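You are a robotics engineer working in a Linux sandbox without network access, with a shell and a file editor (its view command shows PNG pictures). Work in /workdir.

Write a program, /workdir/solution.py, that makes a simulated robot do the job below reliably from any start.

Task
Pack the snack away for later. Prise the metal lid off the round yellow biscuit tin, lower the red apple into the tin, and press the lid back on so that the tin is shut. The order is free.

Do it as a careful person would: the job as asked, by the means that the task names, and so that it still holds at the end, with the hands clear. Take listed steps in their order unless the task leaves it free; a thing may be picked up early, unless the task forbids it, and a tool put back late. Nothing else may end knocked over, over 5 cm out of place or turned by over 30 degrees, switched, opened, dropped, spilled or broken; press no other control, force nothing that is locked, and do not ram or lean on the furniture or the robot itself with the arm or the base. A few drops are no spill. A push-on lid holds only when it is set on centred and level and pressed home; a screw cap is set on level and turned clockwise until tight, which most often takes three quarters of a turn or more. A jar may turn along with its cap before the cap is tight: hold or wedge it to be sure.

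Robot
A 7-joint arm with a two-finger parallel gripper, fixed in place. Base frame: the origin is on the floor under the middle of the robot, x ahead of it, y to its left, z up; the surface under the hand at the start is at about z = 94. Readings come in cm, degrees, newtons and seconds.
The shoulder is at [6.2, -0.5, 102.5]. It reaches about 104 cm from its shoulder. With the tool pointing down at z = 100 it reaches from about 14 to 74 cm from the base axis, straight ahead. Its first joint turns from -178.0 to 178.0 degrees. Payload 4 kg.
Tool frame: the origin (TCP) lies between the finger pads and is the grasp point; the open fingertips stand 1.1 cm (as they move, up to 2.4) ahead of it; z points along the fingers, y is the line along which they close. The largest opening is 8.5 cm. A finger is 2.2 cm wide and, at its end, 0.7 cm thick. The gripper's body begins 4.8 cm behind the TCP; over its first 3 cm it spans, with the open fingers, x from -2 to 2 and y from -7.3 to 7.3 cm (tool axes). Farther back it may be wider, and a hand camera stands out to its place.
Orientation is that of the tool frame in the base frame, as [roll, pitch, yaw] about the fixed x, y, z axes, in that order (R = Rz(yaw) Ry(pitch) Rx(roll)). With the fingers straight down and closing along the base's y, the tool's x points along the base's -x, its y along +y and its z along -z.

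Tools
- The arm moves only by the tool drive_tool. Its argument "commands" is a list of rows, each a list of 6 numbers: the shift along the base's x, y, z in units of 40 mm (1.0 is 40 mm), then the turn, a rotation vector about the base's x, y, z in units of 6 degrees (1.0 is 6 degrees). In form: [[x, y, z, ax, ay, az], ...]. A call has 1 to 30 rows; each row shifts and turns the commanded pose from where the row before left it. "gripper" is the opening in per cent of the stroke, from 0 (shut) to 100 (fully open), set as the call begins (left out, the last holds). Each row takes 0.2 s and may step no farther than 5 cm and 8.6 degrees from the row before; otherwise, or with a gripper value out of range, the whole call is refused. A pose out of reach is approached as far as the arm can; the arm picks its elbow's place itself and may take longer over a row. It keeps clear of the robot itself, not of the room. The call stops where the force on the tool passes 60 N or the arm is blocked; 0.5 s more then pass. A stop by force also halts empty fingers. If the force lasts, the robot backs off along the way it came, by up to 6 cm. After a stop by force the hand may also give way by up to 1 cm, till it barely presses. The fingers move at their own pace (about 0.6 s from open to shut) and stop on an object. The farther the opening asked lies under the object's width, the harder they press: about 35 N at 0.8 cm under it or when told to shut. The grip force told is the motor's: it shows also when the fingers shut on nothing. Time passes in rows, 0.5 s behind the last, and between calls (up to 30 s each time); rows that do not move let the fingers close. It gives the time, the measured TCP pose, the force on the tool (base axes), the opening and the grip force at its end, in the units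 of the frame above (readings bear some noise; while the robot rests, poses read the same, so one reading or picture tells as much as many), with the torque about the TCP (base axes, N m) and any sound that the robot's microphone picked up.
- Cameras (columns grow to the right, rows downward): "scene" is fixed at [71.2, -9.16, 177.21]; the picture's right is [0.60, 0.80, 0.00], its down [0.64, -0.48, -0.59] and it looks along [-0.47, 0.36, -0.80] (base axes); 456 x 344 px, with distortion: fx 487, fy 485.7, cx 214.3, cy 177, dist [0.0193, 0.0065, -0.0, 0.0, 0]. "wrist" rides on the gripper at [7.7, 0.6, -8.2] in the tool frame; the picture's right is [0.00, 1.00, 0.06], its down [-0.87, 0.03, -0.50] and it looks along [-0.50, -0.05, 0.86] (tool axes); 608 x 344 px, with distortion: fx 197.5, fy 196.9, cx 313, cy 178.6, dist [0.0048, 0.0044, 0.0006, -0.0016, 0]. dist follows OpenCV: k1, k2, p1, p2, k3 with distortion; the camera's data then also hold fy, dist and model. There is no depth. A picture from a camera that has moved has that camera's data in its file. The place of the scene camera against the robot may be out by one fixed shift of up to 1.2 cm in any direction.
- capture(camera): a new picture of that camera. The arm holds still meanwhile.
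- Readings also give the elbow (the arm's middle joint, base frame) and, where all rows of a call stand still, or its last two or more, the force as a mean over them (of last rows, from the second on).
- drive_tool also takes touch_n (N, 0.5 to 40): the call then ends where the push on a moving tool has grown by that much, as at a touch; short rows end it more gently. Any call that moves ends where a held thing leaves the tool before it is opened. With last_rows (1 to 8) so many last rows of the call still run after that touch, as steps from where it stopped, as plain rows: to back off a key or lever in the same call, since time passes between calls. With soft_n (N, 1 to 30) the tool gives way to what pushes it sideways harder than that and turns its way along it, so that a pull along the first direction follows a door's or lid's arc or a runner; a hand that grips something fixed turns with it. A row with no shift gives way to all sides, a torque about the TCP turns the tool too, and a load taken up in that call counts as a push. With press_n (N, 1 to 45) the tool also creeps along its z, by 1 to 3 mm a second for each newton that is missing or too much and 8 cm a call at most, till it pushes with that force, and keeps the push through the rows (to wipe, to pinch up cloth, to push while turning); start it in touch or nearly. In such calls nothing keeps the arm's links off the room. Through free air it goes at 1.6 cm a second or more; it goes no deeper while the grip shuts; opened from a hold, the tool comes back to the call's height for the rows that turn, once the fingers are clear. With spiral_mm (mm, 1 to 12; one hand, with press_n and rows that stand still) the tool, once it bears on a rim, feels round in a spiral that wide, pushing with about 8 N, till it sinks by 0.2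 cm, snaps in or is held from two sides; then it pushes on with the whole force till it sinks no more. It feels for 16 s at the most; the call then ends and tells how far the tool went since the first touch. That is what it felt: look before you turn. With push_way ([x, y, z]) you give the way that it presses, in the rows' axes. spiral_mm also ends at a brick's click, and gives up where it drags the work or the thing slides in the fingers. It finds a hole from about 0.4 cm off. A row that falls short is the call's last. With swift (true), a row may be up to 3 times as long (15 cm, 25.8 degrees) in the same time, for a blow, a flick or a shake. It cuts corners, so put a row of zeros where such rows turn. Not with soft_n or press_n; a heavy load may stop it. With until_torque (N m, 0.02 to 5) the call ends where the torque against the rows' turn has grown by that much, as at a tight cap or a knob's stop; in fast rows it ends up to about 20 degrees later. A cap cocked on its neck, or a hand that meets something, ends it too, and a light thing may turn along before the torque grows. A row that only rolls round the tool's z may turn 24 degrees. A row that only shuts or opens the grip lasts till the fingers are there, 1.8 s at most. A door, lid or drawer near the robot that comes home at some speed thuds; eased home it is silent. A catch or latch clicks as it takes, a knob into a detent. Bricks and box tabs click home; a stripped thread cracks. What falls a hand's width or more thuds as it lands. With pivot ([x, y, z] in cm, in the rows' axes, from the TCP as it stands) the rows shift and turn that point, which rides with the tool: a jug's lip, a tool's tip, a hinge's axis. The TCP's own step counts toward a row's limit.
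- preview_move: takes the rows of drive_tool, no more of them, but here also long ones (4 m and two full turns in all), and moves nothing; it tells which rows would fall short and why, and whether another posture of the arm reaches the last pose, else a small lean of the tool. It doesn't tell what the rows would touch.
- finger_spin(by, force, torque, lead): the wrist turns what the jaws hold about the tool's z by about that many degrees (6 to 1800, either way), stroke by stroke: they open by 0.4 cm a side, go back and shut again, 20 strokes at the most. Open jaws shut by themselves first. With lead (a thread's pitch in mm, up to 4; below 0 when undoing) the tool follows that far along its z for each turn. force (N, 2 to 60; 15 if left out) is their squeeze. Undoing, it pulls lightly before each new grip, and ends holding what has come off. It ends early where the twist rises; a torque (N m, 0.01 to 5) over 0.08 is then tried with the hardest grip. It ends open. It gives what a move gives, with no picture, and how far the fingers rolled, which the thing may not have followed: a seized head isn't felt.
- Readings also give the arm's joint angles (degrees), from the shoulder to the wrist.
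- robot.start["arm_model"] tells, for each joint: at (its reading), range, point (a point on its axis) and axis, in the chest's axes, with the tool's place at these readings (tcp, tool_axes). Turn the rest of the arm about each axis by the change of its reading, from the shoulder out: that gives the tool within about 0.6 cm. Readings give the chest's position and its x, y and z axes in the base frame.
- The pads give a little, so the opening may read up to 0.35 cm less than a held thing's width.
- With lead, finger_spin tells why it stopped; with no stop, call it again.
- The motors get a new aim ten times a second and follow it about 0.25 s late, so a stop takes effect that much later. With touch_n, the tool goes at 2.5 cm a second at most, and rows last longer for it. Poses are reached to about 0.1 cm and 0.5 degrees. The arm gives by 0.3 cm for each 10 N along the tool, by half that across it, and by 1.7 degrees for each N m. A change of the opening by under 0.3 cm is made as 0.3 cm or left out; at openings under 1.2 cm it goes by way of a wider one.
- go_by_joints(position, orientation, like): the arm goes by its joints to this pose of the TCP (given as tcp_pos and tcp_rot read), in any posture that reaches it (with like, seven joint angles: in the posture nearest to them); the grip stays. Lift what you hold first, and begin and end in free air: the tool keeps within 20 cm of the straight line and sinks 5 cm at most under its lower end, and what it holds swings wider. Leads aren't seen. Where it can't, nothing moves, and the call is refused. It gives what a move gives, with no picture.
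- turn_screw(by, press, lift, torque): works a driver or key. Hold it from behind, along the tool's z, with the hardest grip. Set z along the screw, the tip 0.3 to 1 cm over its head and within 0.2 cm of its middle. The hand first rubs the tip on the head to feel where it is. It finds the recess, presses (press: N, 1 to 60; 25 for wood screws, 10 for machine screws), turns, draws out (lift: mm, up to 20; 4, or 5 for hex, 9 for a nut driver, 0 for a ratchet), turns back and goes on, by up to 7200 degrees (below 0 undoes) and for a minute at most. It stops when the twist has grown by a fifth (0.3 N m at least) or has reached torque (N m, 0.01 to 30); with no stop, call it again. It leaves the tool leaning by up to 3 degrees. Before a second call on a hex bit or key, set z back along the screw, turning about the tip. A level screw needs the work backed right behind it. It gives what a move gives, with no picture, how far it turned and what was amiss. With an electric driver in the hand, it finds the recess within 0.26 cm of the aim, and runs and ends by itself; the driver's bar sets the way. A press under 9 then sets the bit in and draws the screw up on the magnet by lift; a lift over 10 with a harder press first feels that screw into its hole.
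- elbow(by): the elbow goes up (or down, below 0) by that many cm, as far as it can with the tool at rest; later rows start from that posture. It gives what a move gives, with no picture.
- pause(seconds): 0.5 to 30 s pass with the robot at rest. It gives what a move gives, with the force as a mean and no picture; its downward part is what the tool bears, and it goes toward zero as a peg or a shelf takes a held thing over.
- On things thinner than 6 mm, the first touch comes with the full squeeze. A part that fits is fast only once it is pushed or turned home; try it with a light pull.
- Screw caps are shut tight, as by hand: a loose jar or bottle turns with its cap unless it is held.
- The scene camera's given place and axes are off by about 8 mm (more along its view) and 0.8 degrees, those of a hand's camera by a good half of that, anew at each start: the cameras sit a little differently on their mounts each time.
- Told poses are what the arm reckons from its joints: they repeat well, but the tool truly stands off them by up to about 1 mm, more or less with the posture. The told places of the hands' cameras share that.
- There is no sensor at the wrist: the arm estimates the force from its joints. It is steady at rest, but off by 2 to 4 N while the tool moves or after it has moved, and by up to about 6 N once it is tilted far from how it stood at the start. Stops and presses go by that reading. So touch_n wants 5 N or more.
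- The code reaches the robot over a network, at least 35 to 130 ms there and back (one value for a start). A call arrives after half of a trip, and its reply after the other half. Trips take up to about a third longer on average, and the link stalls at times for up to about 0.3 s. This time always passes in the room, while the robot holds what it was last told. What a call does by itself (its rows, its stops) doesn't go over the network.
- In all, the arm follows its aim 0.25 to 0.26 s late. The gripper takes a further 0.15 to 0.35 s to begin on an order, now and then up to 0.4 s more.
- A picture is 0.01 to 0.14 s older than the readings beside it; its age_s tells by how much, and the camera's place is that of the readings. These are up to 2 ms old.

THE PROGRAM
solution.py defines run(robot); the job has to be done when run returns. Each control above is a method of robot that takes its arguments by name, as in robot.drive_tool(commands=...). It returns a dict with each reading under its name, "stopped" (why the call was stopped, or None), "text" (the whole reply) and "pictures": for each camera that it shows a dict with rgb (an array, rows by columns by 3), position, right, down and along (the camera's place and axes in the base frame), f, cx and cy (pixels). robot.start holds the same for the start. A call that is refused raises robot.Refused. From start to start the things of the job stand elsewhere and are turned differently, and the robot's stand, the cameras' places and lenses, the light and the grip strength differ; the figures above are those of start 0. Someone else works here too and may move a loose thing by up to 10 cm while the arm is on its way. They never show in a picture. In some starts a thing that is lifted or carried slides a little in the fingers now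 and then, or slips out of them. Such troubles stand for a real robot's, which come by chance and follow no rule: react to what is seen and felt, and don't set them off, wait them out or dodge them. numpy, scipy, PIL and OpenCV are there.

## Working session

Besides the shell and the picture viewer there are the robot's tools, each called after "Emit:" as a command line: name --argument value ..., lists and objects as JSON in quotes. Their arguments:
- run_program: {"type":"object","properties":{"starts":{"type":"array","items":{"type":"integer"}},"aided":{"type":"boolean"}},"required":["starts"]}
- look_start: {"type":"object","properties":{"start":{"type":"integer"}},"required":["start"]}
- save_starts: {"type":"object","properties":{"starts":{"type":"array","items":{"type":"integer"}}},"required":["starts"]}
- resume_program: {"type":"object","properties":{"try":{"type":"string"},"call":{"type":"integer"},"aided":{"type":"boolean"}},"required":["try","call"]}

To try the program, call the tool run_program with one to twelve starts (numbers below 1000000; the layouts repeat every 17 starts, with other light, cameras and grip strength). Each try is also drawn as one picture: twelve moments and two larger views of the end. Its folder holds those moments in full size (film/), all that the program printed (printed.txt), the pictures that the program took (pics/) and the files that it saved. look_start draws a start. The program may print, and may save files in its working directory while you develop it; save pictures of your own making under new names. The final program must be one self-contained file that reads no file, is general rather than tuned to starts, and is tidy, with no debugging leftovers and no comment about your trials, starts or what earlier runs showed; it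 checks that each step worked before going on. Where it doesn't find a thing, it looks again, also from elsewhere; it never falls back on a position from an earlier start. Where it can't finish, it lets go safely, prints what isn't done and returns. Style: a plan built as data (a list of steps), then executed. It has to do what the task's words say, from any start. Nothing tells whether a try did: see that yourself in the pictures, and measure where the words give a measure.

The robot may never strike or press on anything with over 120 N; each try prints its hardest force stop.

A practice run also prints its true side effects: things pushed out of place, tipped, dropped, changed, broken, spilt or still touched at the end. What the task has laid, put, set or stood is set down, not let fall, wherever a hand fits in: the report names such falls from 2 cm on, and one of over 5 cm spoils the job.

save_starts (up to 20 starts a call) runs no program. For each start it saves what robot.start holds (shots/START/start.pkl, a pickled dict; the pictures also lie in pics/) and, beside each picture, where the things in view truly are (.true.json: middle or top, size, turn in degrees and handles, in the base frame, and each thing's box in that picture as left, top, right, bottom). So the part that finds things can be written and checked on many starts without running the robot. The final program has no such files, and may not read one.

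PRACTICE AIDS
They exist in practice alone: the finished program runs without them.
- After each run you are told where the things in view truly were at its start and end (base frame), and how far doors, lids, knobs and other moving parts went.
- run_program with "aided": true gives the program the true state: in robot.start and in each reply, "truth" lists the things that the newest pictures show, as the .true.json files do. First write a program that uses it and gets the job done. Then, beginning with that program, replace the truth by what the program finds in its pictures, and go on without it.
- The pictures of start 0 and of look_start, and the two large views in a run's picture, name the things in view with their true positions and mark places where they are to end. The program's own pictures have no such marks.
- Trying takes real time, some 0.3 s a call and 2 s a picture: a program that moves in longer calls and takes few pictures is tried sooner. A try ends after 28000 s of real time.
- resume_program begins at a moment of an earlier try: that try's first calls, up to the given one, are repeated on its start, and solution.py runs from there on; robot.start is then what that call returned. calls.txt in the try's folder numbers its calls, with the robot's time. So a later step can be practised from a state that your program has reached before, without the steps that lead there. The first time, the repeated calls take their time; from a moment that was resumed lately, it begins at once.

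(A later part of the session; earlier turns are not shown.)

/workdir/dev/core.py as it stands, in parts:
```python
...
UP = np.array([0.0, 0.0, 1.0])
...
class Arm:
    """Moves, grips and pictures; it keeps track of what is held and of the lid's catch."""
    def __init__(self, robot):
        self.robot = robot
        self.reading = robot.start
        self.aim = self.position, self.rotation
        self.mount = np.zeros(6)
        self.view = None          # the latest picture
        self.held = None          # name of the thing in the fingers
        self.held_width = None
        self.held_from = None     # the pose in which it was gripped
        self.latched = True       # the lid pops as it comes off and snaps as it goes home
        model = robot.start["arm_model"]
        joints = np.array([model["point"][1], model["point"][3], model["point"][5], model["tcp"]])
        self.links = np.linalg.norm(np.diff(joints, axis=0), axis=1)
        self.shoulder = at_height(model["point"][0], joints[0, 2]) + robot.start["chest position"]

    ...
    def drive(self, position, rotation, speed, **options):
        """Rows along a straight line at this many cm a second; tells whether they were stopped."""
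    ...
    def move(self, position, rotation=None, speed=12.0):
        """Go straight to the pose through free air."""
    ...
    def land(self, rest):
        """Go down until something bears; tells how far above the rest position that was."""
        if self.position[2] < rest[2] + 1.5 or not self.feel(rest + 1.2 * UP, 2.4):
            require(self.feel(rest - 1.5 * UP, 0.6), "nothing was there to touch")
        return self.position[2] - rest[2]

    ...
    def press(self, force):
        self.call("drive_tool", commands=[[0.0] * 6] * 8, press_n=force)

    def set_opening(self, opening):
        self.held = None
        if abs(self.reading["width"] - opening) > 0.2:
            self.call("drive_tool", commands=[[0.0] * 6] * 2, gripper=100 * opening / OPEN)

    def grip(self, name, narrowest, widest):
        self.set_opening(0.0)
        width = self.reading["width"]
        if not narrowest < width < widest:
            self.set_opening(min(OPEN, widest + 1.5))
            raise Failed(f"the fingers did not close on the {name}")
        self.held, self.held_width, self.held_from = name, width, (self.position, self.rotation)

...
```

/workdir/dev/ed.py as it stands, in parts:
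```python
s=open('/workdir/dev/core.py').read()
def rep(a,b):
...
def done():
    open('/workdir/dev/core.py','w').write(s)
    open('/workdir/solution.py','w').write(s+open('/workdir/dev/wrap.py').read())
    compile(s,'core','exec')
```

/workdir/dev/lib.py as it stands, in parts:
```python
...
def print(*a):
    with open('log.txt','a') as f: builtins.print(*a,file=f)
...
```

Emit:
run_program --starts '[3001,3002,3003,3004,3005,3006,3007,3008,3009,3010,3011,3012]' --aided false

```text
start 3001: the program ran to its end; ended at 187 s after 115 calls; force stops 0; side effects: none; picture: runs/019_start3001/film.png
truly, at the start (base frame, cm): biscuit tin middle [52.3, 8.6, 98.3], turned -38.0 degrees; apple middle [25.1, 34.2, 97.4], turned -129.0 degrees; lid middle [52.3, 8.6, 102.9], turned -38.0 degrees
truly, at the end (base frame, cm): biscuit tin middle [52.3, 8.7, 98.3], turned -38.0 degrees; lid middle [52.3, 8.7, 102.9], turned -38.0 degrees; teaspoon middle [47.9, 40.8, 94.8], turned -12.0 degrees; near cable flap middle [79.5, 29.5, 93.8], turned to -0.0 degrees (shut 0.0, open 100.0)
truly, parts that move: near cable flap turns from 0 (shut) to 100 (open) degrees: -0 at the start, -0 to -0 on the way, -0 at the end; far cable flap turns from 0 (shut) to 100 (open) degrees: -0 at the start, -0 to -0 on the way, -0 at the end
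The apple is in the tin and the lid is pressed home.

start 3002: the program ran to its end; ended at 183 s after 116 calls; force stops 0; side effects: none; picture: runs/019_start3002/film.png
truly, at the start (base frame, cm): biscuit tin middle [49.2, 15.0, 97.7], turned -51.0 degrees; apple middle [28.0, 20.5, 96.7], turned 11.0 degrees; lid middle [49.2, 15.0, 102.2], turned -51.0 degrees
truly, at the end (base frame, cm): biscuit tin middle [49.3, 15.0, 97.7], turned -51.0 degrees; lid middle [49.3, 15.0, 102.2], turned -51.0 degrees; teaspoon middle [40.7, 43.3, 94.2], turned 48.0 degrees; near cable flap middle [74.7, 38.1, 93.2], turned to -0.0 degrees (shut 0.0, open 100.0)
truly, parts that move: near cable flap turns from 0 (shut) to 100 (open) degrees: -0 at the start, -0 to -0 on the way, -0 at the end
The apple is in the tin and the lid is pressed home.

start 3003: the program ran to its end; ended at 188 s after 115 calls; force stops 0; side effects: none; picture: runs/019_start3003/film.png
truly, at the start (base frame, cm): biscuit tin middle [43.3, 20.3, 97.9], turned -51.0 degrees; apple middle [39.3, 47.6, 97.0], turned 56.0 degrees; lid middle [43.3, 20.3, 102.5], turned -51.0 degrees; teaspoon middle [29.0, 44.8, 94.4], turned 79.0 degrees
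truly, at the end (base frame, cm): biscuit tin middle [43.4, 20.3, 97.9], turned -51.0 degrees; lid middle [43.4, 20.3, 102.5], turned -51.0 degrees; teaspoon middle [29.0, 44.8, 94.4], turned 79.0 degrees; near cable flap middle [66.6, 44.0, 93.4], turned to -0.0 degrees (shut 0.0, open 100.0)
truly, parts that move: near cable flap turns from 0 (shut) to 100 (open) degrees: -0 at the start, -0 to -0 on the way, -0 at the end; far cable flap turns from 0 (shut) to 100 (open) degrees: -0 at the start, -0 to -0 on the way, -0 at the end
The apple is in the tin and the lid is pressed home.

start 3004: the program ran to its end; ended at 181 s after 117 calls; force stops 0; side effects: none; picture: runs/019_start3004/film.png
truly, at the start (base frame, cm): biscuit tin middle [48.8, 10.3, 98.8], turned -37.0 degrees; apple middle [32.6, 31.1, 97.8], turned -42.0 degrees; lid middle [48.8, 10.3, 103.3], turned -37.0 degrees
truly, at the end (base frame, cm): biscuit tin middle [48.9, 10.3, 98.8], turned -37.0 degrees; lid middle [48.9, 10.3, 103.5], turned -36.0 degrees; near cable flap middle [77.2, 30.2, 94.3], turned to -0.0 degrees (shut 0.0, open 100.0); teaspoon middle [44.6, 45.1, 95.3], turned 55.0 degrees
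truly, parts that move: near cable flap turns from 0 (shut) to 100 (open) degrees: -0 at the start, -0 to -0 on the way, -0 at the end; far cable flap turns from 0 (shut) to 100 (open) degrees: -0 at the start, -0 to -0 on the way, -0 at the end
The apple is in the tin and the lid is pressed home.

start 3005: the program ran to its end; ended at 190 s after 118 calls; force stops 0; side effects: none; picture: runs/019_start3005/film.png
truly, at the start (base frame, cm): biscuit tin middle [46.8, 22.9, 97.3], turned -56.0 degrees; apple middle [15.8, 34.6, 96.4], turned 66.0 degrees; teaspoon middle [27.4, 49.2, 93.8], turned 45.0 degrees; milk jug middle [5.8, 66.0, 98.1], turned 139.0 degrees; sugar bowl lid middle [30.4, 64.4, 100.7], turned -45.0 degrees; sugar bowl middle [30.4, 64.4, 96.3], turned -45.0 degrees; lid middle [46.8, 22.9, 101.9], turned -56.0 degrees
truly, at the end (base frame, cm): biscuit tin middle [46.9, 22.9, 97.3], turned -56.0 degrees; lid middle [47.0, 22.9, 102.0], turned -56.0 degrees; teaspoon middle [27.4, 49.2, 93.8], turned 45.0 degrees; near cable flap middle [69.7, 47.7, 92.8], turned to -0.0 degrees (shut 0.0, open 100.0)
truly, parts that move: near cable flap turns from 0 (shut) to 100 (open) degrees: -0 at the start, -0 to -0 on the way, -0 at the end; far cable flap turns from 0 (shut) to 100 (open) degrees: -0 at the start, -0 to -0 on the way, -0 at the end
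The apple is in the tin and the lid is pressed home.

start 3006: the program ran to its end; ended at 185 s after 116 calls; force stops 0; side effects: none; picture: runs/019_start3006/film.png
truly, at the start (base frame, cm): biscuit tin middle [52.2, 10.5, 99.0], turned -46.0 degrees; apple middle [25.1, 23.9, 98.1], turned -167.0 degrees; lid middle [52.2, 10.5, 103.6], turned -46.0 degrees; teaspoon middle [46.2, 37.9, 95.5], turned 53.0 degrees; sugar bowl lid middle [46.4, 55.7, 102.4], turned -42.0 degrees
truly, at the end (base frame, cm): biscuit tin middle [52.3, 10.3, 99.0], turned -47.0 degrees; lid middle [52.3, 10.3, 103.6], turned -46.0 degrees; teaspoon middle [46.2, 37.9, 95.5], turned 53.0 degrees; near cable flap middle [79.4, 27.8, 94.5], turned to -0.0 degrees (shut 0.0, open 100.0)
truly, parts that move: near cable flap turns from 0 (shut) to 100 (open) degrees: -0 at the start, -0 to -0 on the way, -0 at the end; far cable flap turns from 0 (shut) to 100 (open) degrees: -0 at the start, -0 to -0 on the way, -0 at the end
The apple is in the tin and the lid is pressed home.

start 3007: the program ran to its end; ended at 187 s after 116 calls; force stops 0; side effects: none; picture: runs/019_start3007/film.png
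truly, at the start (base frame, cm): biscuit tin middle [51.0, 16.7, 98.1], turned -25.0 degrees; apple middle [11.6, 26.3, 97.2], turned -150.0 degrees; lid middle [51.0, 16.7, 102.7], turned -25.0 degrees; teaspoon middle [35.8, 40.6, 94.6], turned 14.0 degrees; sugar bowl lid middle [32.9, 56.2, 101.5], turned -86.0 degrees; sugar bowl middle [32.9, 56.2, 97.1], turned -86.0 degrees
truly, at the end (base frame, cm): biscuit tin middle [51.1, 16.7, 98.1], turned -25.0 degrees; lid middle [51.1, 16.7, 102.7], turned -25.0 degrees; teaspoon middle [35.8, 40.6, 94.6], turned 14.0 degrees
truly, parts that move: near cable flap turns from 0 (shut) to 100 (open) degrees: -0 at the start, -0 to -0 on the way, -0 at the end
The apple is in the tin and the lid is pressed home.

start 3008: the program ran to its end; ended at 178 s after 116 calls; force stops 0; side effects: none; picture: runs/019_start3008/film.png
truly, at the start (base frame, cm): biscuit tin middle [45.0, 16.3, 98.5], turned -43.0 degrees; apple middle [42.1, 39.7, 97.5], turned 5.0 degrees; teaspoon middle [28.3, 42.3, 94.9], turned 86.0 degrees; lid middle [45.0, 16.3, 103.0], turned -43.0 degrees; sugar bowl lid middle [28.3, 59.7, 101.8], turned -3.0 degrees; sugar bowl middle [28.3, 59.7, 97.5], turned -3.0 degrees; milk jug middle [8.2, 59.7, 99.2], turned 129.0 degrees
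truly, at the end (base frame, cm): biscuit tin middle [45.1, 16.4, 98.5], turned -43.0 degrees; lid middle [45.1, 16.4, 103.0], turned -43.0 degrees; teaspoon middle [28.3, 42.3, 94.9], turned 86.0 degrees; near cable flap middle [69.5, 40.8, 94.0], turned to -0.0 degrees (shut 0.0, open 100.0)
truly, parts that move: near cable flap turns from 0 (shut) to 100 (open) degrees: -0 at the start, -0 to -0 on the way, -0 at the end; far cable flap turns from 0 (shut) to 100 (open) degrees: -0 at the start, -0 to -0 on the way, -0 at the end
The apple is in the tin and the lid is pressed home.

start 3009: the program ran to its end; ended at 209 s after 134 calls; force stops 0; side effects: none; picture: runs/019_start3009/film.png
truly, at the start (base frame, cm): biscuit tin middle [46.9, 24.5, 98.3], turned -28.0 degrees; apple middle [23.0, 25.0, 97.3], turned 33.0 degrees; lid middle [46.9, 24.5, 102.8], turned -28.0 degrees; teaspoon middle [36.1, 47.2, 94.8], turned 79.0 degrees
truly, at the end (base frame, cm): biscuit tin middle [46.9, 24.5, 98.3], turned -29.0 degrees; lid middle [46.9, 24.5, 102.8], turned -20.0 degrees; teaspoon middle [36.1, 47.2, 94.8], turned 79.0 degrees
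truly, parts that move: near cable flap turns from 0 (shut) to 100 (open) degrees: -0 at the start, -0 to -0 on the way, -0 at the end; far cable flap turns from 0 (shut) to 100 (open) degrees: -0 at the start, -0 to -0 on the way, -0 at the end
Could not bring the lid to the tin: the lid slipped out of the fingers.
The apple is in the tin and the lid is pressed home.

start 3010: the program ran to its end; ended at 192 s after 115 calls; force stops 0; side effects: none; picture: runs/019_start3010/film.png
truly, at the start (base frame, cm): biscuit tin middle [51.8, 16.2, 98.9], turned -48.0 degrees; apple middle [13.6, 40.9, 98.0], turned 178.0 degrees; lid middle [51.8, 16.2, 103.5], turned -48.0 degrees; teaspoon middle [43.3, 45.4, 95.4], turned 47.0 degrees; sugar bowl lid middle [39.2, 64.2, 102.3], turned -91.0 degrees; sugar bowl middle [39.2, 64.2, 97.9], turned -91.0 degrees; milk jug middle [25.7, 66.0, 99.7], turned 148.0 degrees
truly, at the end (base frame, cm): biscuit tin middle [51.9, 16.1, 98.9], turned -48.0 degrees; lid middle [51.9, 16.1, 103.5], turned -51.0 degrees; teaspoon middle [43.3, 45.4, 95.4], turned 47.0 degrees; near cable flap middle [78.0, 38.7, 94.4], turned to -0.0 degrees (shut 0.0, open 100.0)
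truly, parts that move: near cable flap turns from 0 (shut) to 100 (open) degrees: -0 at the start, -0 to -0 on the way, -0 at the end
The apple is in the tin and the lid is pressed home.

start 3011: the program ran to its end; ended at 178 s after 116 calls; force stops 0; side effects: none; picture: runs/019_start3011/film.png
truly, at the start (base frame, cm): biscuit tin middle [47.5, 10.2, 98.0], turned -57.0 degrees; apple middle [23.0, 19.8, 97.1], turned 32.0 degrees; lid middle [47.5, 10.2, 102.6], turned -57.0 degrees
truly, at the end (base frame, cm): biscuit tin middle [47.5, 10.2, 98.0], turned -57.0 degrees; lid middle [47.5, 10.2, 102.6], turned -56.0 degrees; teaspoon middle [44.0, 38.3, 94.5], turned 89.0 degrees; near cable flap middle [75.3, 30.2, 93.5], turned to -0.0 degrees (shut 0.0, open 100.0)
truly, parts that move: near cable flap turns from 0 (shut) to 100 (open) degrees: -0 at the start, -0 to -0 on the way, -0 at the end
The apple is in the tin and the lid is pressed home.

start 3012: the program ran to its end; ended at 187 s after 116 calls; force stops 0; side effects: none; picture: runs/019_start3012/film.png
truly, at the start (base frame, cm): biscuit tin middle [49.2, 13.7, 98.4], turned -61.0 degrees; apple middle [23.9, 38.5, 97.5], turned 36.0 degrees; lid middle [49.2, 13.7, 103.0], turned -61.0 degrees
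truly, at the end (base frame, cm): biscuit tin middle [49.3, 13.7, 98.4], turned -62.0 degrees; lid middle [49.3, 13.7, 103.0], turned -60.0 degrees; near cable flap middle [74.7, 37.4, 93.9], turned to -0.0 degrees (shut 0.0, open 100.0); teaspoon middle [40.5, 47.7, 94.9], turned 17.0 degrees
truly, parts that move: near cable flap turns from 0 (shut) to 100 (open) degrees: -0 at the start, -0 to -0 on the way, -0 at the end; far cable flap turns from 0 (shut) to 100 (open) degrees: -0 at the start, -0 to -0 on the way, -0 at the end
The apple is in the tin and the lid is pressed home.
```

```bash
cd /workdir && ls runs/019_start3004 runs/019_start3004/pics runs/019_start3004/film && tail -32 runs/019_start3004/calls.txt | cut -c1-260 && echo && tail -32 runs/019_start3005/calls.txt | cut -c1-260; cat dev/wrap.py
```

```text
runs/019_start3004:
calls.txt
film
film.png
pics
printed.txt
solution.py

runs/019_start3004/film:
00_0s.png
01_16s.png
02_38s.png
03_50s.png
04_65s.png
05_78s.png
06_97s.png
07_111s.png
08_124s.png
09_139s.png
10_165s.png
11_181s.png

runs/019_start3004/pics:
000_scene.json
000_scene.png
000_wrist.json
000_wrist.png
004_wrist.json
004_wrist.png
007_wrist.json
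007_wrist.png
011_wrist.json
011_wrist.png
014_wrist.json
014_wrist.png
018_wrist.json
018_wrist.png
022_wrist.json
022_wrist.png
026_wrist.json
026_wrist.png
030_wrist.json
030_wrist.png
033_wrist.json
033_wrist.png
038_wrist.json
038_wrist.png
045_wrist.json
045_wrist.png
052_wrist.json
052_wrist.png
056_wrist.json
056_wrist.png
069_wrist.json
069_wrist.png
074_wrist.json
074_wrist.png
083_wrist.json
083_wrist.png
094_wrist.json
094_wrist.png
098_wrist.json
098_wrist.png
102_wrist.json
102_wrist.png
114_wrist.json
114_wrist.png
117_wrist.json
117_wrist.png
122_wrist.json
122_wrist.png
129_wrist.json
129_wrist.png
141_wrist.json
141_wrist.png
86 142.5 s drive_tool
87 144.1 s drive_tool
88 144.8 s drive_tool
89 146.2 s drive_tool
90 148.5 s drive_tool
91 150.0 s go_by_joints
92 151.1 s pause
93 151.1 s capture
94 153.0 s go_by_joints
95 154.1 s pause
96 154.1 s capture
97 155.0 s drive_tool
98 156.4 s drive_tool
99 157.4 s pause
100 157.5 s capture
101 158.4 s drive_tool
102 159.7 s drive_tool
103 163.0 s drive_tool
104 164.4 s drive_tool
105 165.5 s pause
106 165.5 s capture
107 167.0 s drive_tool
108 168.0 s drive_tool
109 171.4 s drive_tool
110 172.9 s drive_tool
111 175.1 s drive_tool
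112 176.0 s drive_tool
113 176.9 s drive_tool
114 178.5 s drive_tool
115 180.1 s go_by_joints
116 181.1 s pause
117 181.1 s capture

87 148.3 s drive_tool
88 149.3 s drive_tool
89 150.2 s drive_tool
90 151.8 s drive_tool
91 154.3 s drive_tool
92 156.0 s go_by_joints
93 157.1 s pause
94 157.2 s capture
95 159.1 s go_by_joints
96 160.2 s pause
97 160.3 s capture
98 161.3 s drive_tool
99 162.8 s drive_tool
100 163.9 s pause
101 164.0 s capture
102 165.0 s drive_tool
103 166.4 s drive_tool
104 169.8 s drive_tool
105 171.4 s drive_tool
106 172.5 s pause
107 172.6 s capture
108 174.2 s drive_tool
109 175.2 s drive_tool
110 178.8 s drive_tool
111 180.4 s drive_tool
112 183.2 s drive_tool
113 184.3 s drive_tool
114 185.3 s drive_tool
115 187.1 s drive_tool
116 188.8 s go_by_joints
117 189.9 s pause
118 190.0 s capture


# ---- development logging
import pickle as _pk
np.set_printoptions(precision=2, suppress=True, linewidth=200)
def _log(*a):
    with open('log.txt','a') as f: print(*a,file=f)
class _Spy:
    def __init__(s,r): s.r=r; s.start=r.start; s.Refused=r.Refused; s.last=r.start; s.n=0; s.tag=''; s.k=0
    def __getattr__(s,name):
        def call(**kw):
            s.k+=1
            if s.k>450: raise SystemExit('too many calls')
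            try: r=getattr(s.r,name)(**kw)
            except s.Refused as e:
                _log('  REFUSED',name,kw if name!='drive_tool' else '',e); raise
            if name=='capture':
                s.n+=1; cam=kw['camera']
                if s.n==1: _log('KEYS',list(r))
                _pk.dump(dict(tag=s.tag,pic=r['pictures'][cam],truth=r.get('truth'),last={k:v for k,v in s.last.items() if k!='pictures'}),open(f'cap{s.n:03d}_{cam}.pkl','wb'))
                _log('  CAP',s.n,cam,[(t['name'],t['centre'],t['tilt']) for t in r.get('truth') or [] if t['name'] in('lid','apple','biscuit tin')])
            else:
                s.last=r
                if name!='pause' or r.get('heard'):
                    _log(' ',name[:5],{k:v for k,v in kw.items() if k in('gripper','touch_n','press_n')} or '',r['clock'],r['tcp_pos'],r['tcp_rot'],'F',r['force'],'w',r['width'],r['finger_force'],'j3',r['joint angles'][2],(r['stopped'] or '')[:60],'HEARD '+str(r['heard']) if r.get('heard') else '',[ (k,str(v)[:150]) for k,v in r.items() if 'reach' in k or 'short' in k] or '')
            return r
        return call
def _traced(f):
    def g(*a,**k):
        r=f(*a,**k); _log('   ->',f.__name__,str(r).replace('array','').replace('np.float64','')); return r
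    return g
for _n in ('find_lid','find_rim','find_apple','calibrate'): globals()[_n]=_traced(globals()[_n])
for _n in ('held_lid','parking_spot'): setattr(Job,_n,_traced(getattr(Job,_n)))
Arm.land=_traced(Arm.land)
def _stepped(st):
    def g(job):
        _log('STEP',st.name); job.arm.robot.tag=st.name
        try: st.action(job)
        except Failed as e: _log('FAILED',e); raise
    return st._replace(action=g)
PLAN=[_stepped(s) for s in PLAN]
_run=run
def run(robot): _run(_Spy(robot))
```

View /workdir/runs/019_start3004/film.png

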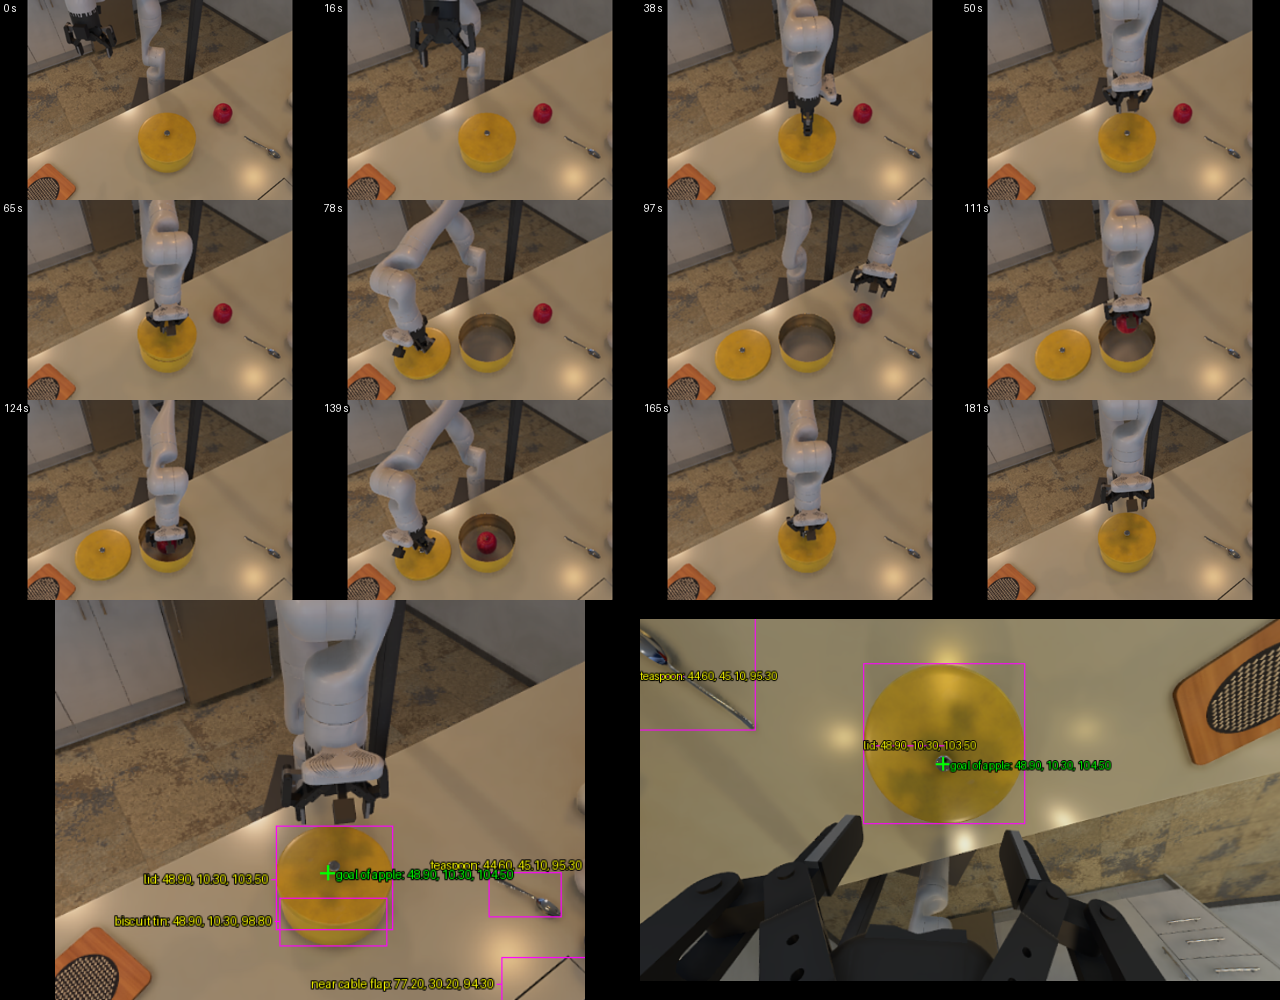

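```bash
cd /workdir && cp solution.py dev/final_v1.py && cat dev/core.py dev/wrap.py > solution.py
```

```text
(no output)
```

Emit:
run_program --starts '[3004,3005,3009]' --aided true

```text
start 3004: the program ran to its end; ended at 180 s after 116 calls; force stops 0; side effects: none; picture: runs/020_start3004/film.png
truly, at the start (base frame, cm): biscuit tin middle [48.8, 10.3, 98.8], turned -37.0 degrees; apple middle [32.6, 31.1, 97.8], turned -42.0 degrees; lid middle [48.8, 10.3, 103.3], turned -37.0 degrees
truly, at the end (base frame, cm): biscuit tin middle [49.0, 10.3, 98.8], turned -37.0 degrees; lid middle [49.0, 10.3, 103.3], turned -37.0 degrees; near cable flap middle [77.2, 30.2, 94.3], turned to -0.0 degrees (shut 0.0, open 100.0); teaspoon middle [44.6, 45.1, 95.3], turned 55.0 degrees
truly, parts that move: near cable flap turns from 0 (shut) to 100 (open) degrees: -0 at the start, -0 to -0 on the way, -0 at the end; far cable flap turns from 0 (shut) to 100 (open) degrees: -0 at the start, -0 to -0 on the way, -0 at the end
The apple is in the tin and the lid is pressed home.

start 3005: the program ran to its end; ended at 191 s after 116 calls; force stops 0; side effects: none; picture: runs/020_start3005/film.png
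truly, at the start (base frame, cm): biscuit tin middle [46.8, 22.9, 97.3], turned -56.0 degrees; apple middle [15.8, 34.6, 96.4], turned 66.0 degrees; teaspoon middle [27.4, 49.2, 93.8], turned 45.0 degrees; milk jug middle [5.8, 66.0, 98.1], turned 139.0 degrees; sugar bowl lid middle [30.4, 64.4, 100.7], turned -45.0 degrees; sugar bowl middle [30.4, 64.4, 96.3], turned -45.0 degrees; lid middle [46.8, 22.9, 101.9], turned -56.0 degrees
truly, at the end (base frame, cm): biscuit tin middle [46.9, 22.8, 97.3], turned -56.0 degrees; lid middle [46.9, 22.8, 101.9], turned -56.0 degrees; teaspoon middle [27.4, 49.2, 93.8], turned 45.0 degrees; near cable flap middle [69.7, 47.7, 92.8], turned to -0.0 degrees (shut 0.0, open 100.0)
truly, parts that move: near cable flap turns from 0 (shut) to 100 (open) degrees: -0 at the start, -0 to -0 on the way, -0 at the end; far cable flap turns from 0 (shut) to 100 (open) degrees: -0 at the start, -0 to -0 on the way, -0 at the end
The apple is in the tin and the lid is pressed home.

start 3009: the program ran to its end; ended at 186 s after 116 calls; force stops 0; side effects: none; picture: runs/020_start3009/film.png
truly, at the start (base frame, cm): biscuit tin middle [46.9, 24.5, 98.3], turned -28.0 degrees; apple middle [23.0, 25.0, 97.3], turned 33.0 degrees; lid middle [46.9, 24.5, 102.8], turned -28.0 degrees; teaspoon middle [36.1, 47.2, 94.8], turned 79.0 degrees
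truly, at the end (base frame, cm): biscuit tin middle [46.9, 24.5, 98.3], turned -28.0 degrees; lid middle [46.9, 24.5, 102.8], turned -28.0 degrees; teaspoon middle [36.1, 47.2, 94.8], turned 79.0 degrees
truly, parts that move: near cable flap turns from 0 (shut) to 100 (open) degrees: -0 at the start, -0 to -0 on the way, -0 at the end; far cable flap turns from 0 (shut) to 100 (open) degrees: -0 at the start, -0 to -0 on the way, -0 at the end
The apple is in the tin and the lid is pressed home.
```

```bash
cd /workdir && for s in 3004 3005 3009; do echo == $s; grep -m1 "CAP 9 " runs/020_start$s/log.txt; sed -n '/STEP set the lid on the tin/,$p' runs/020_start$s/log.txt | tail -22 | cut -c1-230; done; grep -n "land" runs/020_start3004/log.txt | head -2; grep -B3 -m1 "land" runs/020_start3004/log.txt | cut -c1-200
```

```text
== 3004
  CAP 9 wrist [('biscuit tin', [48.8, 10.3, 98.8], 0), ('apple', [32.6, 31.1, 97.8], 0), ('lid', [48.8, 10.3, 103.3], 0)]
  drive  155.9 [49.01, 10.35, 109.42] [179.8, 0.0, 13.5] F [0.1, 0.5, -0.7] w 2.04 36.6 j3 -0.9   
  CAP 22 wrist [('biscuit tin', [48.8, 10.3, 98.8], 0), ('apple', [48.9, 10.3, 98.2], 0), ('lid', [48.9, 10.3, 106.9], 0)]
   -> held_lid Ring(centre=([ 48.84,  10.31, 106.64]), normal=([0., 0., 1.]), radius=(9.944349130575961))
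  drive  157.9 [48.96, 10.35, 108.88] [179.8, 0.1, 13.5] F [-0.8, 0.2, -0.8] w 2.04 36.8 j3 -1.0   
  drive {'touch_n': 6} 159.2 [49.01, 10.39, 107.08] [179.8, 0.1, 13.5] F [0.1, 0.6, -1.4] w 2.04 36.6 j3 -1.0   
  drive {'touch_n': 6} 162.3 [48.96, 10.38, 105.97] [179.9, 0.0, 13.5] F [-0.3, 0.6, 0.7] w 2.04 36.3 j3 -1.1 stopped in row 13: the force on the tool changed by as much   
  drive {'touch_n': 6} 164.0 [48.92, 10.37, 105.87] [179.9, 0.0, 13.5] F [-0.8, 0.3, -0.8] w 2.04 37.0 j3 -1.1 stopped in row 5: the force on the tool changed by as much a HEARD snap 
   -> land -0.003570199985588829
STEP press the lid home
  drive {'gripper': 47.05882352941177} 165.3 [49.04, 10.4, 105.97] [179.9, 0.0, 13.5] F [-0.6, 0.8, -0.5] w 4.03 0.1 j3 -1.1  HEARD pop 
  drive  166.3 [48.78, 10.23, 107.03] [179.9, 0.0, 13.5] F [0.9, 0.6, -1.1] w 4.03 0.1 j3 -1.1   
  drive {'touch_n': 6} 169.8 [48.78, 10.28, 105.8] [179.9, 0.0, 13.5] F [0.7, 0.8, 1.8] w 4.03 0.5 j3 -1.1 stopped in row 15: the force on the tool changed by as much   
  drive {'touch_n': 6} 171.6 [48.72, 10.25, 105.68] [179.9, 0.0, 13.5] F [0.4, 0.7, 1.2] w 4.03 0.0 j3 -1.1 stopped in row 6: the force on the tool changed by as much a HEARD snap 
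   -> land -0.029999999999986926
  drive {'press_n': 25} 173.7 [48.75, 10.28, 105.67] [-180.0, -0.5, 13.6] F [-3.7, -0.6, 23.7] w 3.92 9.6 j3 -1.2   
  drive  174.6 [48.77, 10.28, 106.38] [-179.9, 0.2, 13.6] F [1.0, 1.1, -1.4] w 4.03 0.1 j3 -1.2 stopped in row 2: the held thing left the tool; the commande  
  drive  175.7 [48.77, 10.32, 110.59] [-179.9, 0.2, 13.6] F [1.0, 0.6, -1.4] w 4.03 0.0 j3 -1.2   
STEP see that the tin is shut
  drive {'gripper': 100.0} 177.3 [48.78, 10.32, 110.56] [-179.9, 0.2, 13.6] F [0.7, 0.5, -0.9] w 8.51 0.0 j3 -1.2   
  go_by  178.9 [48.85, 10.3, 119.08] [-179.9, 0.0, 13.6] F [0.8, 1.6, -0.8] w 8.51 0.1 j3 -1.0   
  CAP 23 wrist [('biscuit tin', [49.0, 10.3, 98.8], 0), ('apple', [49.0, 10.4, 98.2], 0), ('lid', [49.0, 10.3, 103.3], 0)]
   -> find_lid Ring(centre=([ 48.93,  10.33, 103.1 ]), normal=([0., 0., 1.]), radius=(9.944349130575961))
== 3005
  CAP 9 wrist [('biscuit tin', [46.8, 22.9, 97.3], 0), ('apple', [15.8, 34.6, 96.4], 0), ('lid', [46.8, 22.9, 101.9], 0)]
  drive  165.0 [46.96, 22.78, 107.97] [-179.9, 0.0, 29.3] F [0.1, -0.7, -2.8] w 2.04 31.4 j3 -0.9   
  CAP 22 wrist [('biscuit tin', [46.9, 22.8, 97.3], 0), ('apple', [46.8, 22.9, 96.8], 0), ('lid', [46.9, 22.8, 105.4], 0)]
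   -> held_lid Ring(centre=([ 46.9 ,  22.81, 105.18]), normal=([0., 0., 1.]), radius=(9.915083053594078))
  drive  167.3 [46.94, 22.81, 107.42] [-179.9, 0.0, 29.3] F [-0.2, -0.4, -2.5] w 2.04 31.6 j3 -0.9   
  drive {'touch_n': 6} 168.7 [46.94, 22.8, 105.56] [-179.9, 0.0, 29.3] F [1.7, 0.1, -2.6] w 2.04 31.9 j3 -1.0   
  drive {'touch_n': 6} 171.8 [46.9, 22.78, 104.57] [179.8, 0.0, 29.3] F [1.7, 0.0, 0.9] w 2.04 31.5 j3 -1.1 stopped in row 12: the force on the tool changed by as much   
  drive {'touch_n': 6} 173.5 [46.88, 22.77, 104.45] [179.8, -0.1, 29.3] F [1.6, 0.2, 1.0] w 2.04 31.7 j3 -1.1 stopped in row 5: the force on the tool changed by as much a HEARD snap 
   -> land 0.016721750947027658
STEP press the lid home
  drive {'gripper': 47.05882352941177} 174.9 [46.88, 22.77, 104.44] [179.8, -0.1, 29.3] F [1.4, -0.2, 0.3] w 4.04 0.1 j3 -1.1   
  drive  176.2 [46.95, 22.8, 105.64] [-179.9, 0.3, 28.7] F [0.8, 0.0, -0.6] w 4.04 0.1 j3 -1.0   
  drive {'touch_n': 6} 179.9 [46.94, 22.88, 104.27] [-179.9, 0.3, 28.7] F [0.6, -0.1, 0.7] w 4.04 0.0 j3 -1.1 stopped in row 15: the force on the tool changed by as much   
  drive {'touch_n': 6} 181.4 [46.93, 22.86, 104.27] [-180.0, 0.1, 28.7] F [0.4, -0.7, 0.4] w 4.04 0.0 j3 -1.1 stopped in row 5: the force on the tool changed by as much a  
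   -> land 0.01999999999999602
  drive {'press_n': 25} 184.2 [46.96, 22.78, 104.26] [-180.0, -0.6, 29.0] F [-3.0, -3.0, 25.8] w 3.83 5.8 j3 -1.2   
  drive  185.1 [46.92, 22.79, 104.77] [-179.8, 0.1, 29.0] F [1.5, -0.1, -1.7] w 3.96 0.0 j3 -1.3 stopped in row 2: the held thing left the tool; the commande  
  drive  186.3 [47.0, 22.78, 109.12] [-179.8, 0.1, 29.0] F [0.9, -0.1, -1.0] w 3.96 0.0 j3 -1.4   
STEP see that the tin is shut
  drive {'gripper': 100.0} 188.0 [47.01, 22.78, 109.09] [-179.8, 0.2, 29.0] F [0.7, -0.1, -0.8] w 8.52 0.0 j3 -1.4   
  go_by  189.6 [46.9, 22.83, 117.68] [-179.8, 0.1, 29.0] F [0.1, -0.5, -2.1] w 8.52 0.0 j3 -1.3   
  CAP 23 wrist [('biscuit tin', [46.9, 22.8, 97.3], 0), ('apple', [46.8, 22.9, 96.8], 0), ('lid', [46.9, 22.8, 101.9], 0)]
   -> find_lid Ring(centre=([ 46.9 ,  22.78, 101.67]), normal=([0., 0., 1.]), radius=(9.915083053594078))
== 3009
  CAP 9 wrist [('biscuit tin', [46.9, 24.5, 98.3], 0), ('apple', [23.0, 25.0, 97.3], 0), ('lid', [46.9, 24.5, 102.8], 0)]
  drive  159.8 [46.8, 24.56, 109.55] [176.4, -0.6, 31.0] F [-1.7, 1.0, 1.3] w 2.05 39.0 j3 -1.9   
  CAP 22 wrist [('biscuit tin', [46.9, 24.5, 98.3], 0), ('apple', [46.9, 24.5, 97.7], 0), ('lid', [46.9, 24.5, 106.4], 0)]
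   -> held_lid Ring(centre=([ 46.9 ,  24.49, 106.15]), normal=([0., 0., 1.]), radius=(9.93015379644426))
  drive  162.0 [46.8, 24.58, 109.1] [176.4, -0.6, 31.0] F [-1.3, 1.0, 0.5] w 2.05 38.9 j3 -2.0   
  drive {'touch_n': 6} 163.4 [46.85, 24.57, 107.28] [176.4, -0.6, 31.0] F [-1.6, 0.9, -0.1] w 2.05 38.8 j3 -2.0   
  drive {'touch_n': 6} 166.7 [46.74, 24.62, 106.1] [176.5, -0.5, 31.0] F [-2.5, 0.6, -0.1] w 2.05 38.8 j3 -2.1 stopped in row 13: the force on the tool changed by as much  HEARD snap 
  drive {'touch_n': 6} 168.3 [46.73, 24.61, 106.1] [176.5, -0.9, 30.9] F [-2.3, 1.0, 1.3] w 2.05 39.7 j3 -2.2 stopped in row 5: the force on the tool changed by as much a  
   -> land -0.0030855073504483244
STEP press the lid home
  drive {'gripper': 47.05882352941177} 169.7 [46.73, 24.61, 106.1] [176.5, -0.9, 30.9] F [-2.1, 0.9, 1.1] w 4.05 0.1 j3 -2.2   
  drive  170.5 [46.88, 24.58, 106.67] [179.8, -0.1, 31.0] F [-0.6, 0.9, 0.0] w 4.05 0.2 j3 -2.6   
  drive {'touch_n': 6} 174.3 [46.96, 24.51, 105.29] [179.8, -0.1, 31.0] F [-0.4, 0.6, 1.6] w 4.05 1.1 j3 -2.7 stopped in row 16: the force on the tool changed by as much   
  drive {'touch_n': 6} 175.9 [46.94, 24.5, 105.29] [179.9, -0.4, 31.0] F [-0.6, 0.7, 1.1] w 4.05 0.1 j3 -2.7 stopped in row 5: the force on the tool changed by as much a  
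   -> land 0.04000000000000625
  drive {'press_n': 25} 178.1 [46.91, 24.54, 105.28] [180.0, -0.5, 31.0] F [-4.1, -0.9, 25.0] w 3.89 8.0 j3 -2.8   
  drive  179.8 [46.92, 24.5, 108.54] [-180.0, 0.7, 31.1] F [-0.7, 1.1, -0.8] w 4.05 0.2 j3 -2.8   
  drive  180.7 [46.9, 24.49, 110.01] [-179.9, -0.1, 31.1] F [-1.0, 0.2, -0.3] w 4.05 0.0 j3 -2.8   
STEP see that the tin is shut
  drive {'gripper': 100.0} 182.7 [46.9, 24.49, 110.02] [-179.9, -0.1, 31.1] F [-1.1, 0.1, -0.2] w 8.51 0.0 j3 -2.8   
  go_by  184.3 [46.82, 24.54, 118.65] [-179.9, -0.1, 31.1] F [-1.5, -0.3, -0.1] w 8.51 0.0 j3 -2.7   
  CAP 23 wrist [('biscuit tin', [46.9, 24.5, 98.3], 0), ('apple', [46.9, 24.5, 97.7], 0), ('lid', [46.9, 24.5, 102.8], 0)]
   -> find_lid Ring(centre=([ 46.84,  24.55, 102.66]), normal=([0., 0., 1.]), radius=(9.93015379644426))
35:   -> land -0.1292014603232019
57:   -> land 0.021684653022433054
  drive {'touch_n': 6} 54.6 [48.74, 10.25, 107.01] [179.9, 0.3, 13.6] F [-0.3, 0.8, 0.8] w 3.95 0.1 j3 1.2   
  drive {'touch_n': 6} 58.3 [48.74, 10.25, 105.71] [-180.0, 0.1, 13.6] F [-0.6, 0.2, 1.6] w 3.95 0.0 j3 1.1 stopped in row 16: the force on the tool changed by as much   
  drive {'touch_n': 6} 59.9 [48.79, 10.26, 105.71] [-180.0, 0.1, 13.7] F [-0.7, 0.0, 1.4] w 3.95 0.1 j3 1.1 stopped in row 5: the force on the tool changed by as much a  
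   -> land -0.1292014603232019
```

```bash
cd /workdir && cat > dev/probe_end.py <<'E'

def run(robot):
    arm = Arm(robot)
    def show(tag):
        r = arm.reading
        t = robot.capture(camera='wrist').get('truth') or []
        print(tag, r['tcp_pos'], 'F', r['force'], 'heard', r.get('heard'), [(x['name'], x['centre'], x['tilt']) for x in t if x['name'] in ('lid','biscuit tin','apple')])
        return {x['name']: x for x in t}
    t = show('start')
    c = np.array(t['lid']['centre'])
    arm.set_opening(4.0)
    arm.move(c + 5*UP)
    arm.land(c + 2.4*UP); show('touch')
    arm.press(45); show('press45')
    arm.move(arm.position + 0.8*UP, speed=2)
    arm.land(c + 2.4*UP); show('touch2')
    arm.move(arm.position + 0.15*UP)
    arm.grip('lid', 1.4, 3.0); show('grip')
    for k in range(4):
        arm.drive(arm.aim[0] + 0.15*UP, arm.aim[1], 0.5); show('pull')
E
python - <<'E'
s=open('/workdir/dev/core.py').read()
s=s.replace('model = robot.start["arm_model"]','return')
open('/workdir/solution.py','w').write(s+open('/workdir/dev/probe_end.py').read())
E
```

```text
(no output)
```

Emit:
resume_program --try "019_start3004" --call 116 --aided true

```text
start 3004: the program ran to its end; ended at 207 s after 26 calls; force stops 0; side effects: biscuit tin/cap is still touched; picture: runs/021_start3004/film.png
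truly, at the start (base frame, cm): biscuit tin middle [48.8, 10.3, 98.8], turned -37.0 degrees; apple middle [32.6, 31.1, 97.8], turned -42.0 degrees; lid middle [48.8, 10.3, 103.3], turned -37.0 degrees
truly, at the end (base frame, cm): biscuit tin middle [48.9, 10.4, 98.8], turned -37.0 degrees; lid middle [48.9, 10.4, 104.1], turned -36.0 degrees; near cable flap middle [77.2, 30.2, 94.3], turned to -0.0 degrees (shut 0.0, open 100.0); teaspoon middle [44.6, 45.1, 95.3], turned 55.0 degrees; far cable flap middle [83.2, 35.3, 94.3], turned to -0.0 degrees (shut 0.0, open 100.0)
truly, parts that move: near cable flap turns from 0 (shut) to 100 (open) degrees: -0 at the start, -0 to -0 on the way, -0 at the end; far cable flap turns from 0 (shut) to 100 (open) degrees: -0 at the start, -0 to -0 on the way, -0 at the end
start [48.82, 10.23, 119.09] F [-0.5, 0.5, -1.6] heard None [('biscuit tin', [48.9, 10.3, 98.8], 0), ('apple', [48.9, 10.2, 98.2], 0), ('lid', [48.9, 10.3, 103.5], 0)]
touch [48.92, 10.28, 105.82] F [0.2, 0.2, 1.1] heard None [('biscuit tin', [48.9, 10.3, 98.8], 0), ('apple', [48.9, 10.2, 98.2], 0), ('lid', [48.9, 10.3, 103.5], 0)]
press45 [48.92, 10.3, 105.7] F [-6.8, -0.9, 44.0] heard None [('biscuit tin', [48.9, 10.3, 98.8], 0), ('apple', [48.9, 10.2, 98.2], 0), ('lid', [48.9, 10.3, 103.5], 0)]
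touch2 [48.95, 10.49, 105.81] F [0.8, 0.6, 0.6] heard None [('biscuit tin', [48.9, 10.4, 98.8], 0), ('apple', [48.9, 10.3, 98.2], 0), ('lid', [48.9, 10.4, 103.5], 0)]
grip [48.9, 10.48, 106.01] F [0.4, 0.0, 0.8] heard pop [('biscuit tin', [48.9, 10.4, 98.8], 0), ('apple', [48.8, 10.3, 98.2], 0), ('lid', [48.9, 10.4, 103.5], 0)]
pull [48.89, 10.5, 106.02] F [0.3, 0.0, -1.5] heard None [('biscuit tin', [48.9, 10.4, 98.8], 0), ('apple', [48.8, 10.3, 98.2], 0), ('lid', [48.9, 10.4, 103.5], 0)]
pull [48.92, 10.49, 106.26] F [0.1, 0.2, -1.9] heard None [('biscuit tin', [48.9, 10.4, 98.8], 0), ('apple', [48.8, 10.3, 98.2], 0), ('lid', [48.9, 10.4, 103.7], 0)]
pull [48.92, 10.5, 106.35] F [0.0, 0.1, -1.7] heard None [('biscuit tin', [48.9, 10.4, 98.8], 0), ('apple', [48.8, 10.3, 98.2], 0), ('lid', [48.9, 10.4, 103.8], 0)]
pull [48.9, 10.49, 106.6] F [0.5, 0.2, -2.0] heard None [('biscuit tin', [48.9, 10.4, 98.8], 0), ('apple', [48.8, 10.3, 98.2], 0), ('lid', [48.9, 10.4, 104.1], 0)]
```

Emit:
resume_program --try "019_start3005" --call 117 --aided true

```text
start 3005: the program ran to its end; ended at 218 s after 26 calls; force stops 0; side effects: biscuit tin/cap is still touched; picture: runs/022_start3005/film.png
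truly, at the start (base frame, cm): biscuit tin middle [46.8, 22.9, 97.3], turned -56.0 degrees; apple middle [15.8, 34.6, 96.4], turned 66.0 degrees; teaspoon middle [27.4, 49.2, 93.8], turned 45.0 degrees; milk jug middle [5.8, 66.0, 98.1], turned 139.0 degrees; sugar bowl lid middle [30.4, 64.4, 100.7], turned -45.0 degrees; sugar bowl middle [30.4, 64.4, 96.3], turned -45.0 degrees; lid middle [46.8, 22.9, 101.9], turned -56.0 degrees
truly, at the end (base frame, cm): biscuit tin middle [46.9, 22.9, 97.3], turned -56.0 degrees; lid middle [47.0, 22.9, 102.6], turned -56.0 degrees; teaspoon middle [27.4, 49.2, 93.8], turned 45.0 degrees; near cable flap middle [69.7, 47.7, 92.8], turned to -0.0 degrees (shut 0.0, open 100.0); far cable flap middle [74.6, 53.9, 92.8], turned to -0.0 degrees (shut 0.0, open 100.0); bamboo trivet middle [74.6, -10.5, 93.5], turned -25.0 degrees
truly, parts that move: near cable flap turns from 0 (shut) to 100 (open) degrees: -0 at the start, -0 to -0 on the way, -0 at the end; far cable flap turns from 0 (shut) to 100 (open) degrees: -0 at the start, -0 to -0 on the way, -0 at the end
start [46.91, 22.87, 117.66] F [0.8, 0.2, -2.0] heard None [('biscuit tin', [46.9, 22.9, 97.3], 0), ('apple', [46.9, 22.9, 96.8], 0), ('lid', [47.0, 22.9, 102.0], 0)]
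touch [46.98, 22.89, 104.37] F [1.2, -0.2, 0.8] heard None [('biscuit tin', [46.9, 22.9, 97.3], 0), ('apple', [46.9, 22.9, 96.8], 0), ('lid', [47.0, 22.9, 102.0], 0)]
press45 [46.98, 22.87, 104.34] F [-7.4, -4.2, 47.4] heard None [('biscuit tin', [46.9, 22.9, 97.3], 0), ('apple', [46.9, 22.9, 96.8], 0), ('lid', [47.0, 22.9, 102.0], 0)]
touch2 [46.92, 22.84, 104.42] F [1.5, 0.4, 0.0] heard None [('biscuit tin', [46.9, 22.9, 97.3], 0), ('apple', [46.8, 22.9, 96.8], 0), ('lid', [47.0, 22.9, 102.0], 0)]
grip [46.82, 22.8, 104.57] F [1.4, -0.5, -1.2] heard pop [('biscuit tin', [46.9, 22.9, 97.3], 0), ('apple', [46.8, 22.9, 96.8], 0), ('lid', [47.0, 22.9, 102.0], 0)]
pull [46.8, 22.78, 104.62] F [1.2, -0.6, -2.9] heard None [('biscuit tin', [46.9, 22.9, 97.3], 0), ('apple', [46.8, 22.9, 96.8], 0), ('lid', [47.0, 22.9, 102.1], 0)]
pull [46.79, 22.8, 104.81] F [0.5, -0.3, -2.8] heard None [('biscuit tin', [46.9, 22.9, 97.3], 0), ('apple', [46.8, 22.9, 96.8], 0), ('lid', [47.0, 22.9, 102.3], 0)]
pull [46.79, 22.79, 105.03] F [0.9, 0.0, -2.7] heard None [('biscuit tin', [46.9, 22.9, 97.3], 0), ('apple', [46.8, 22.9, 96.8], 0), ('lid', [46.9, 22.9, 102.4], 0)]
pull [46.8, 22.8, 105.13] F [0.8, 0.2, -2.6] heard None [('biscuit tin', [46.9, 22.9, 97.3], 0), ('apple', [46.8, 22.9, 96.8], 0), ('lid', [47.0, 22.9, 102.6], 0)]
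```

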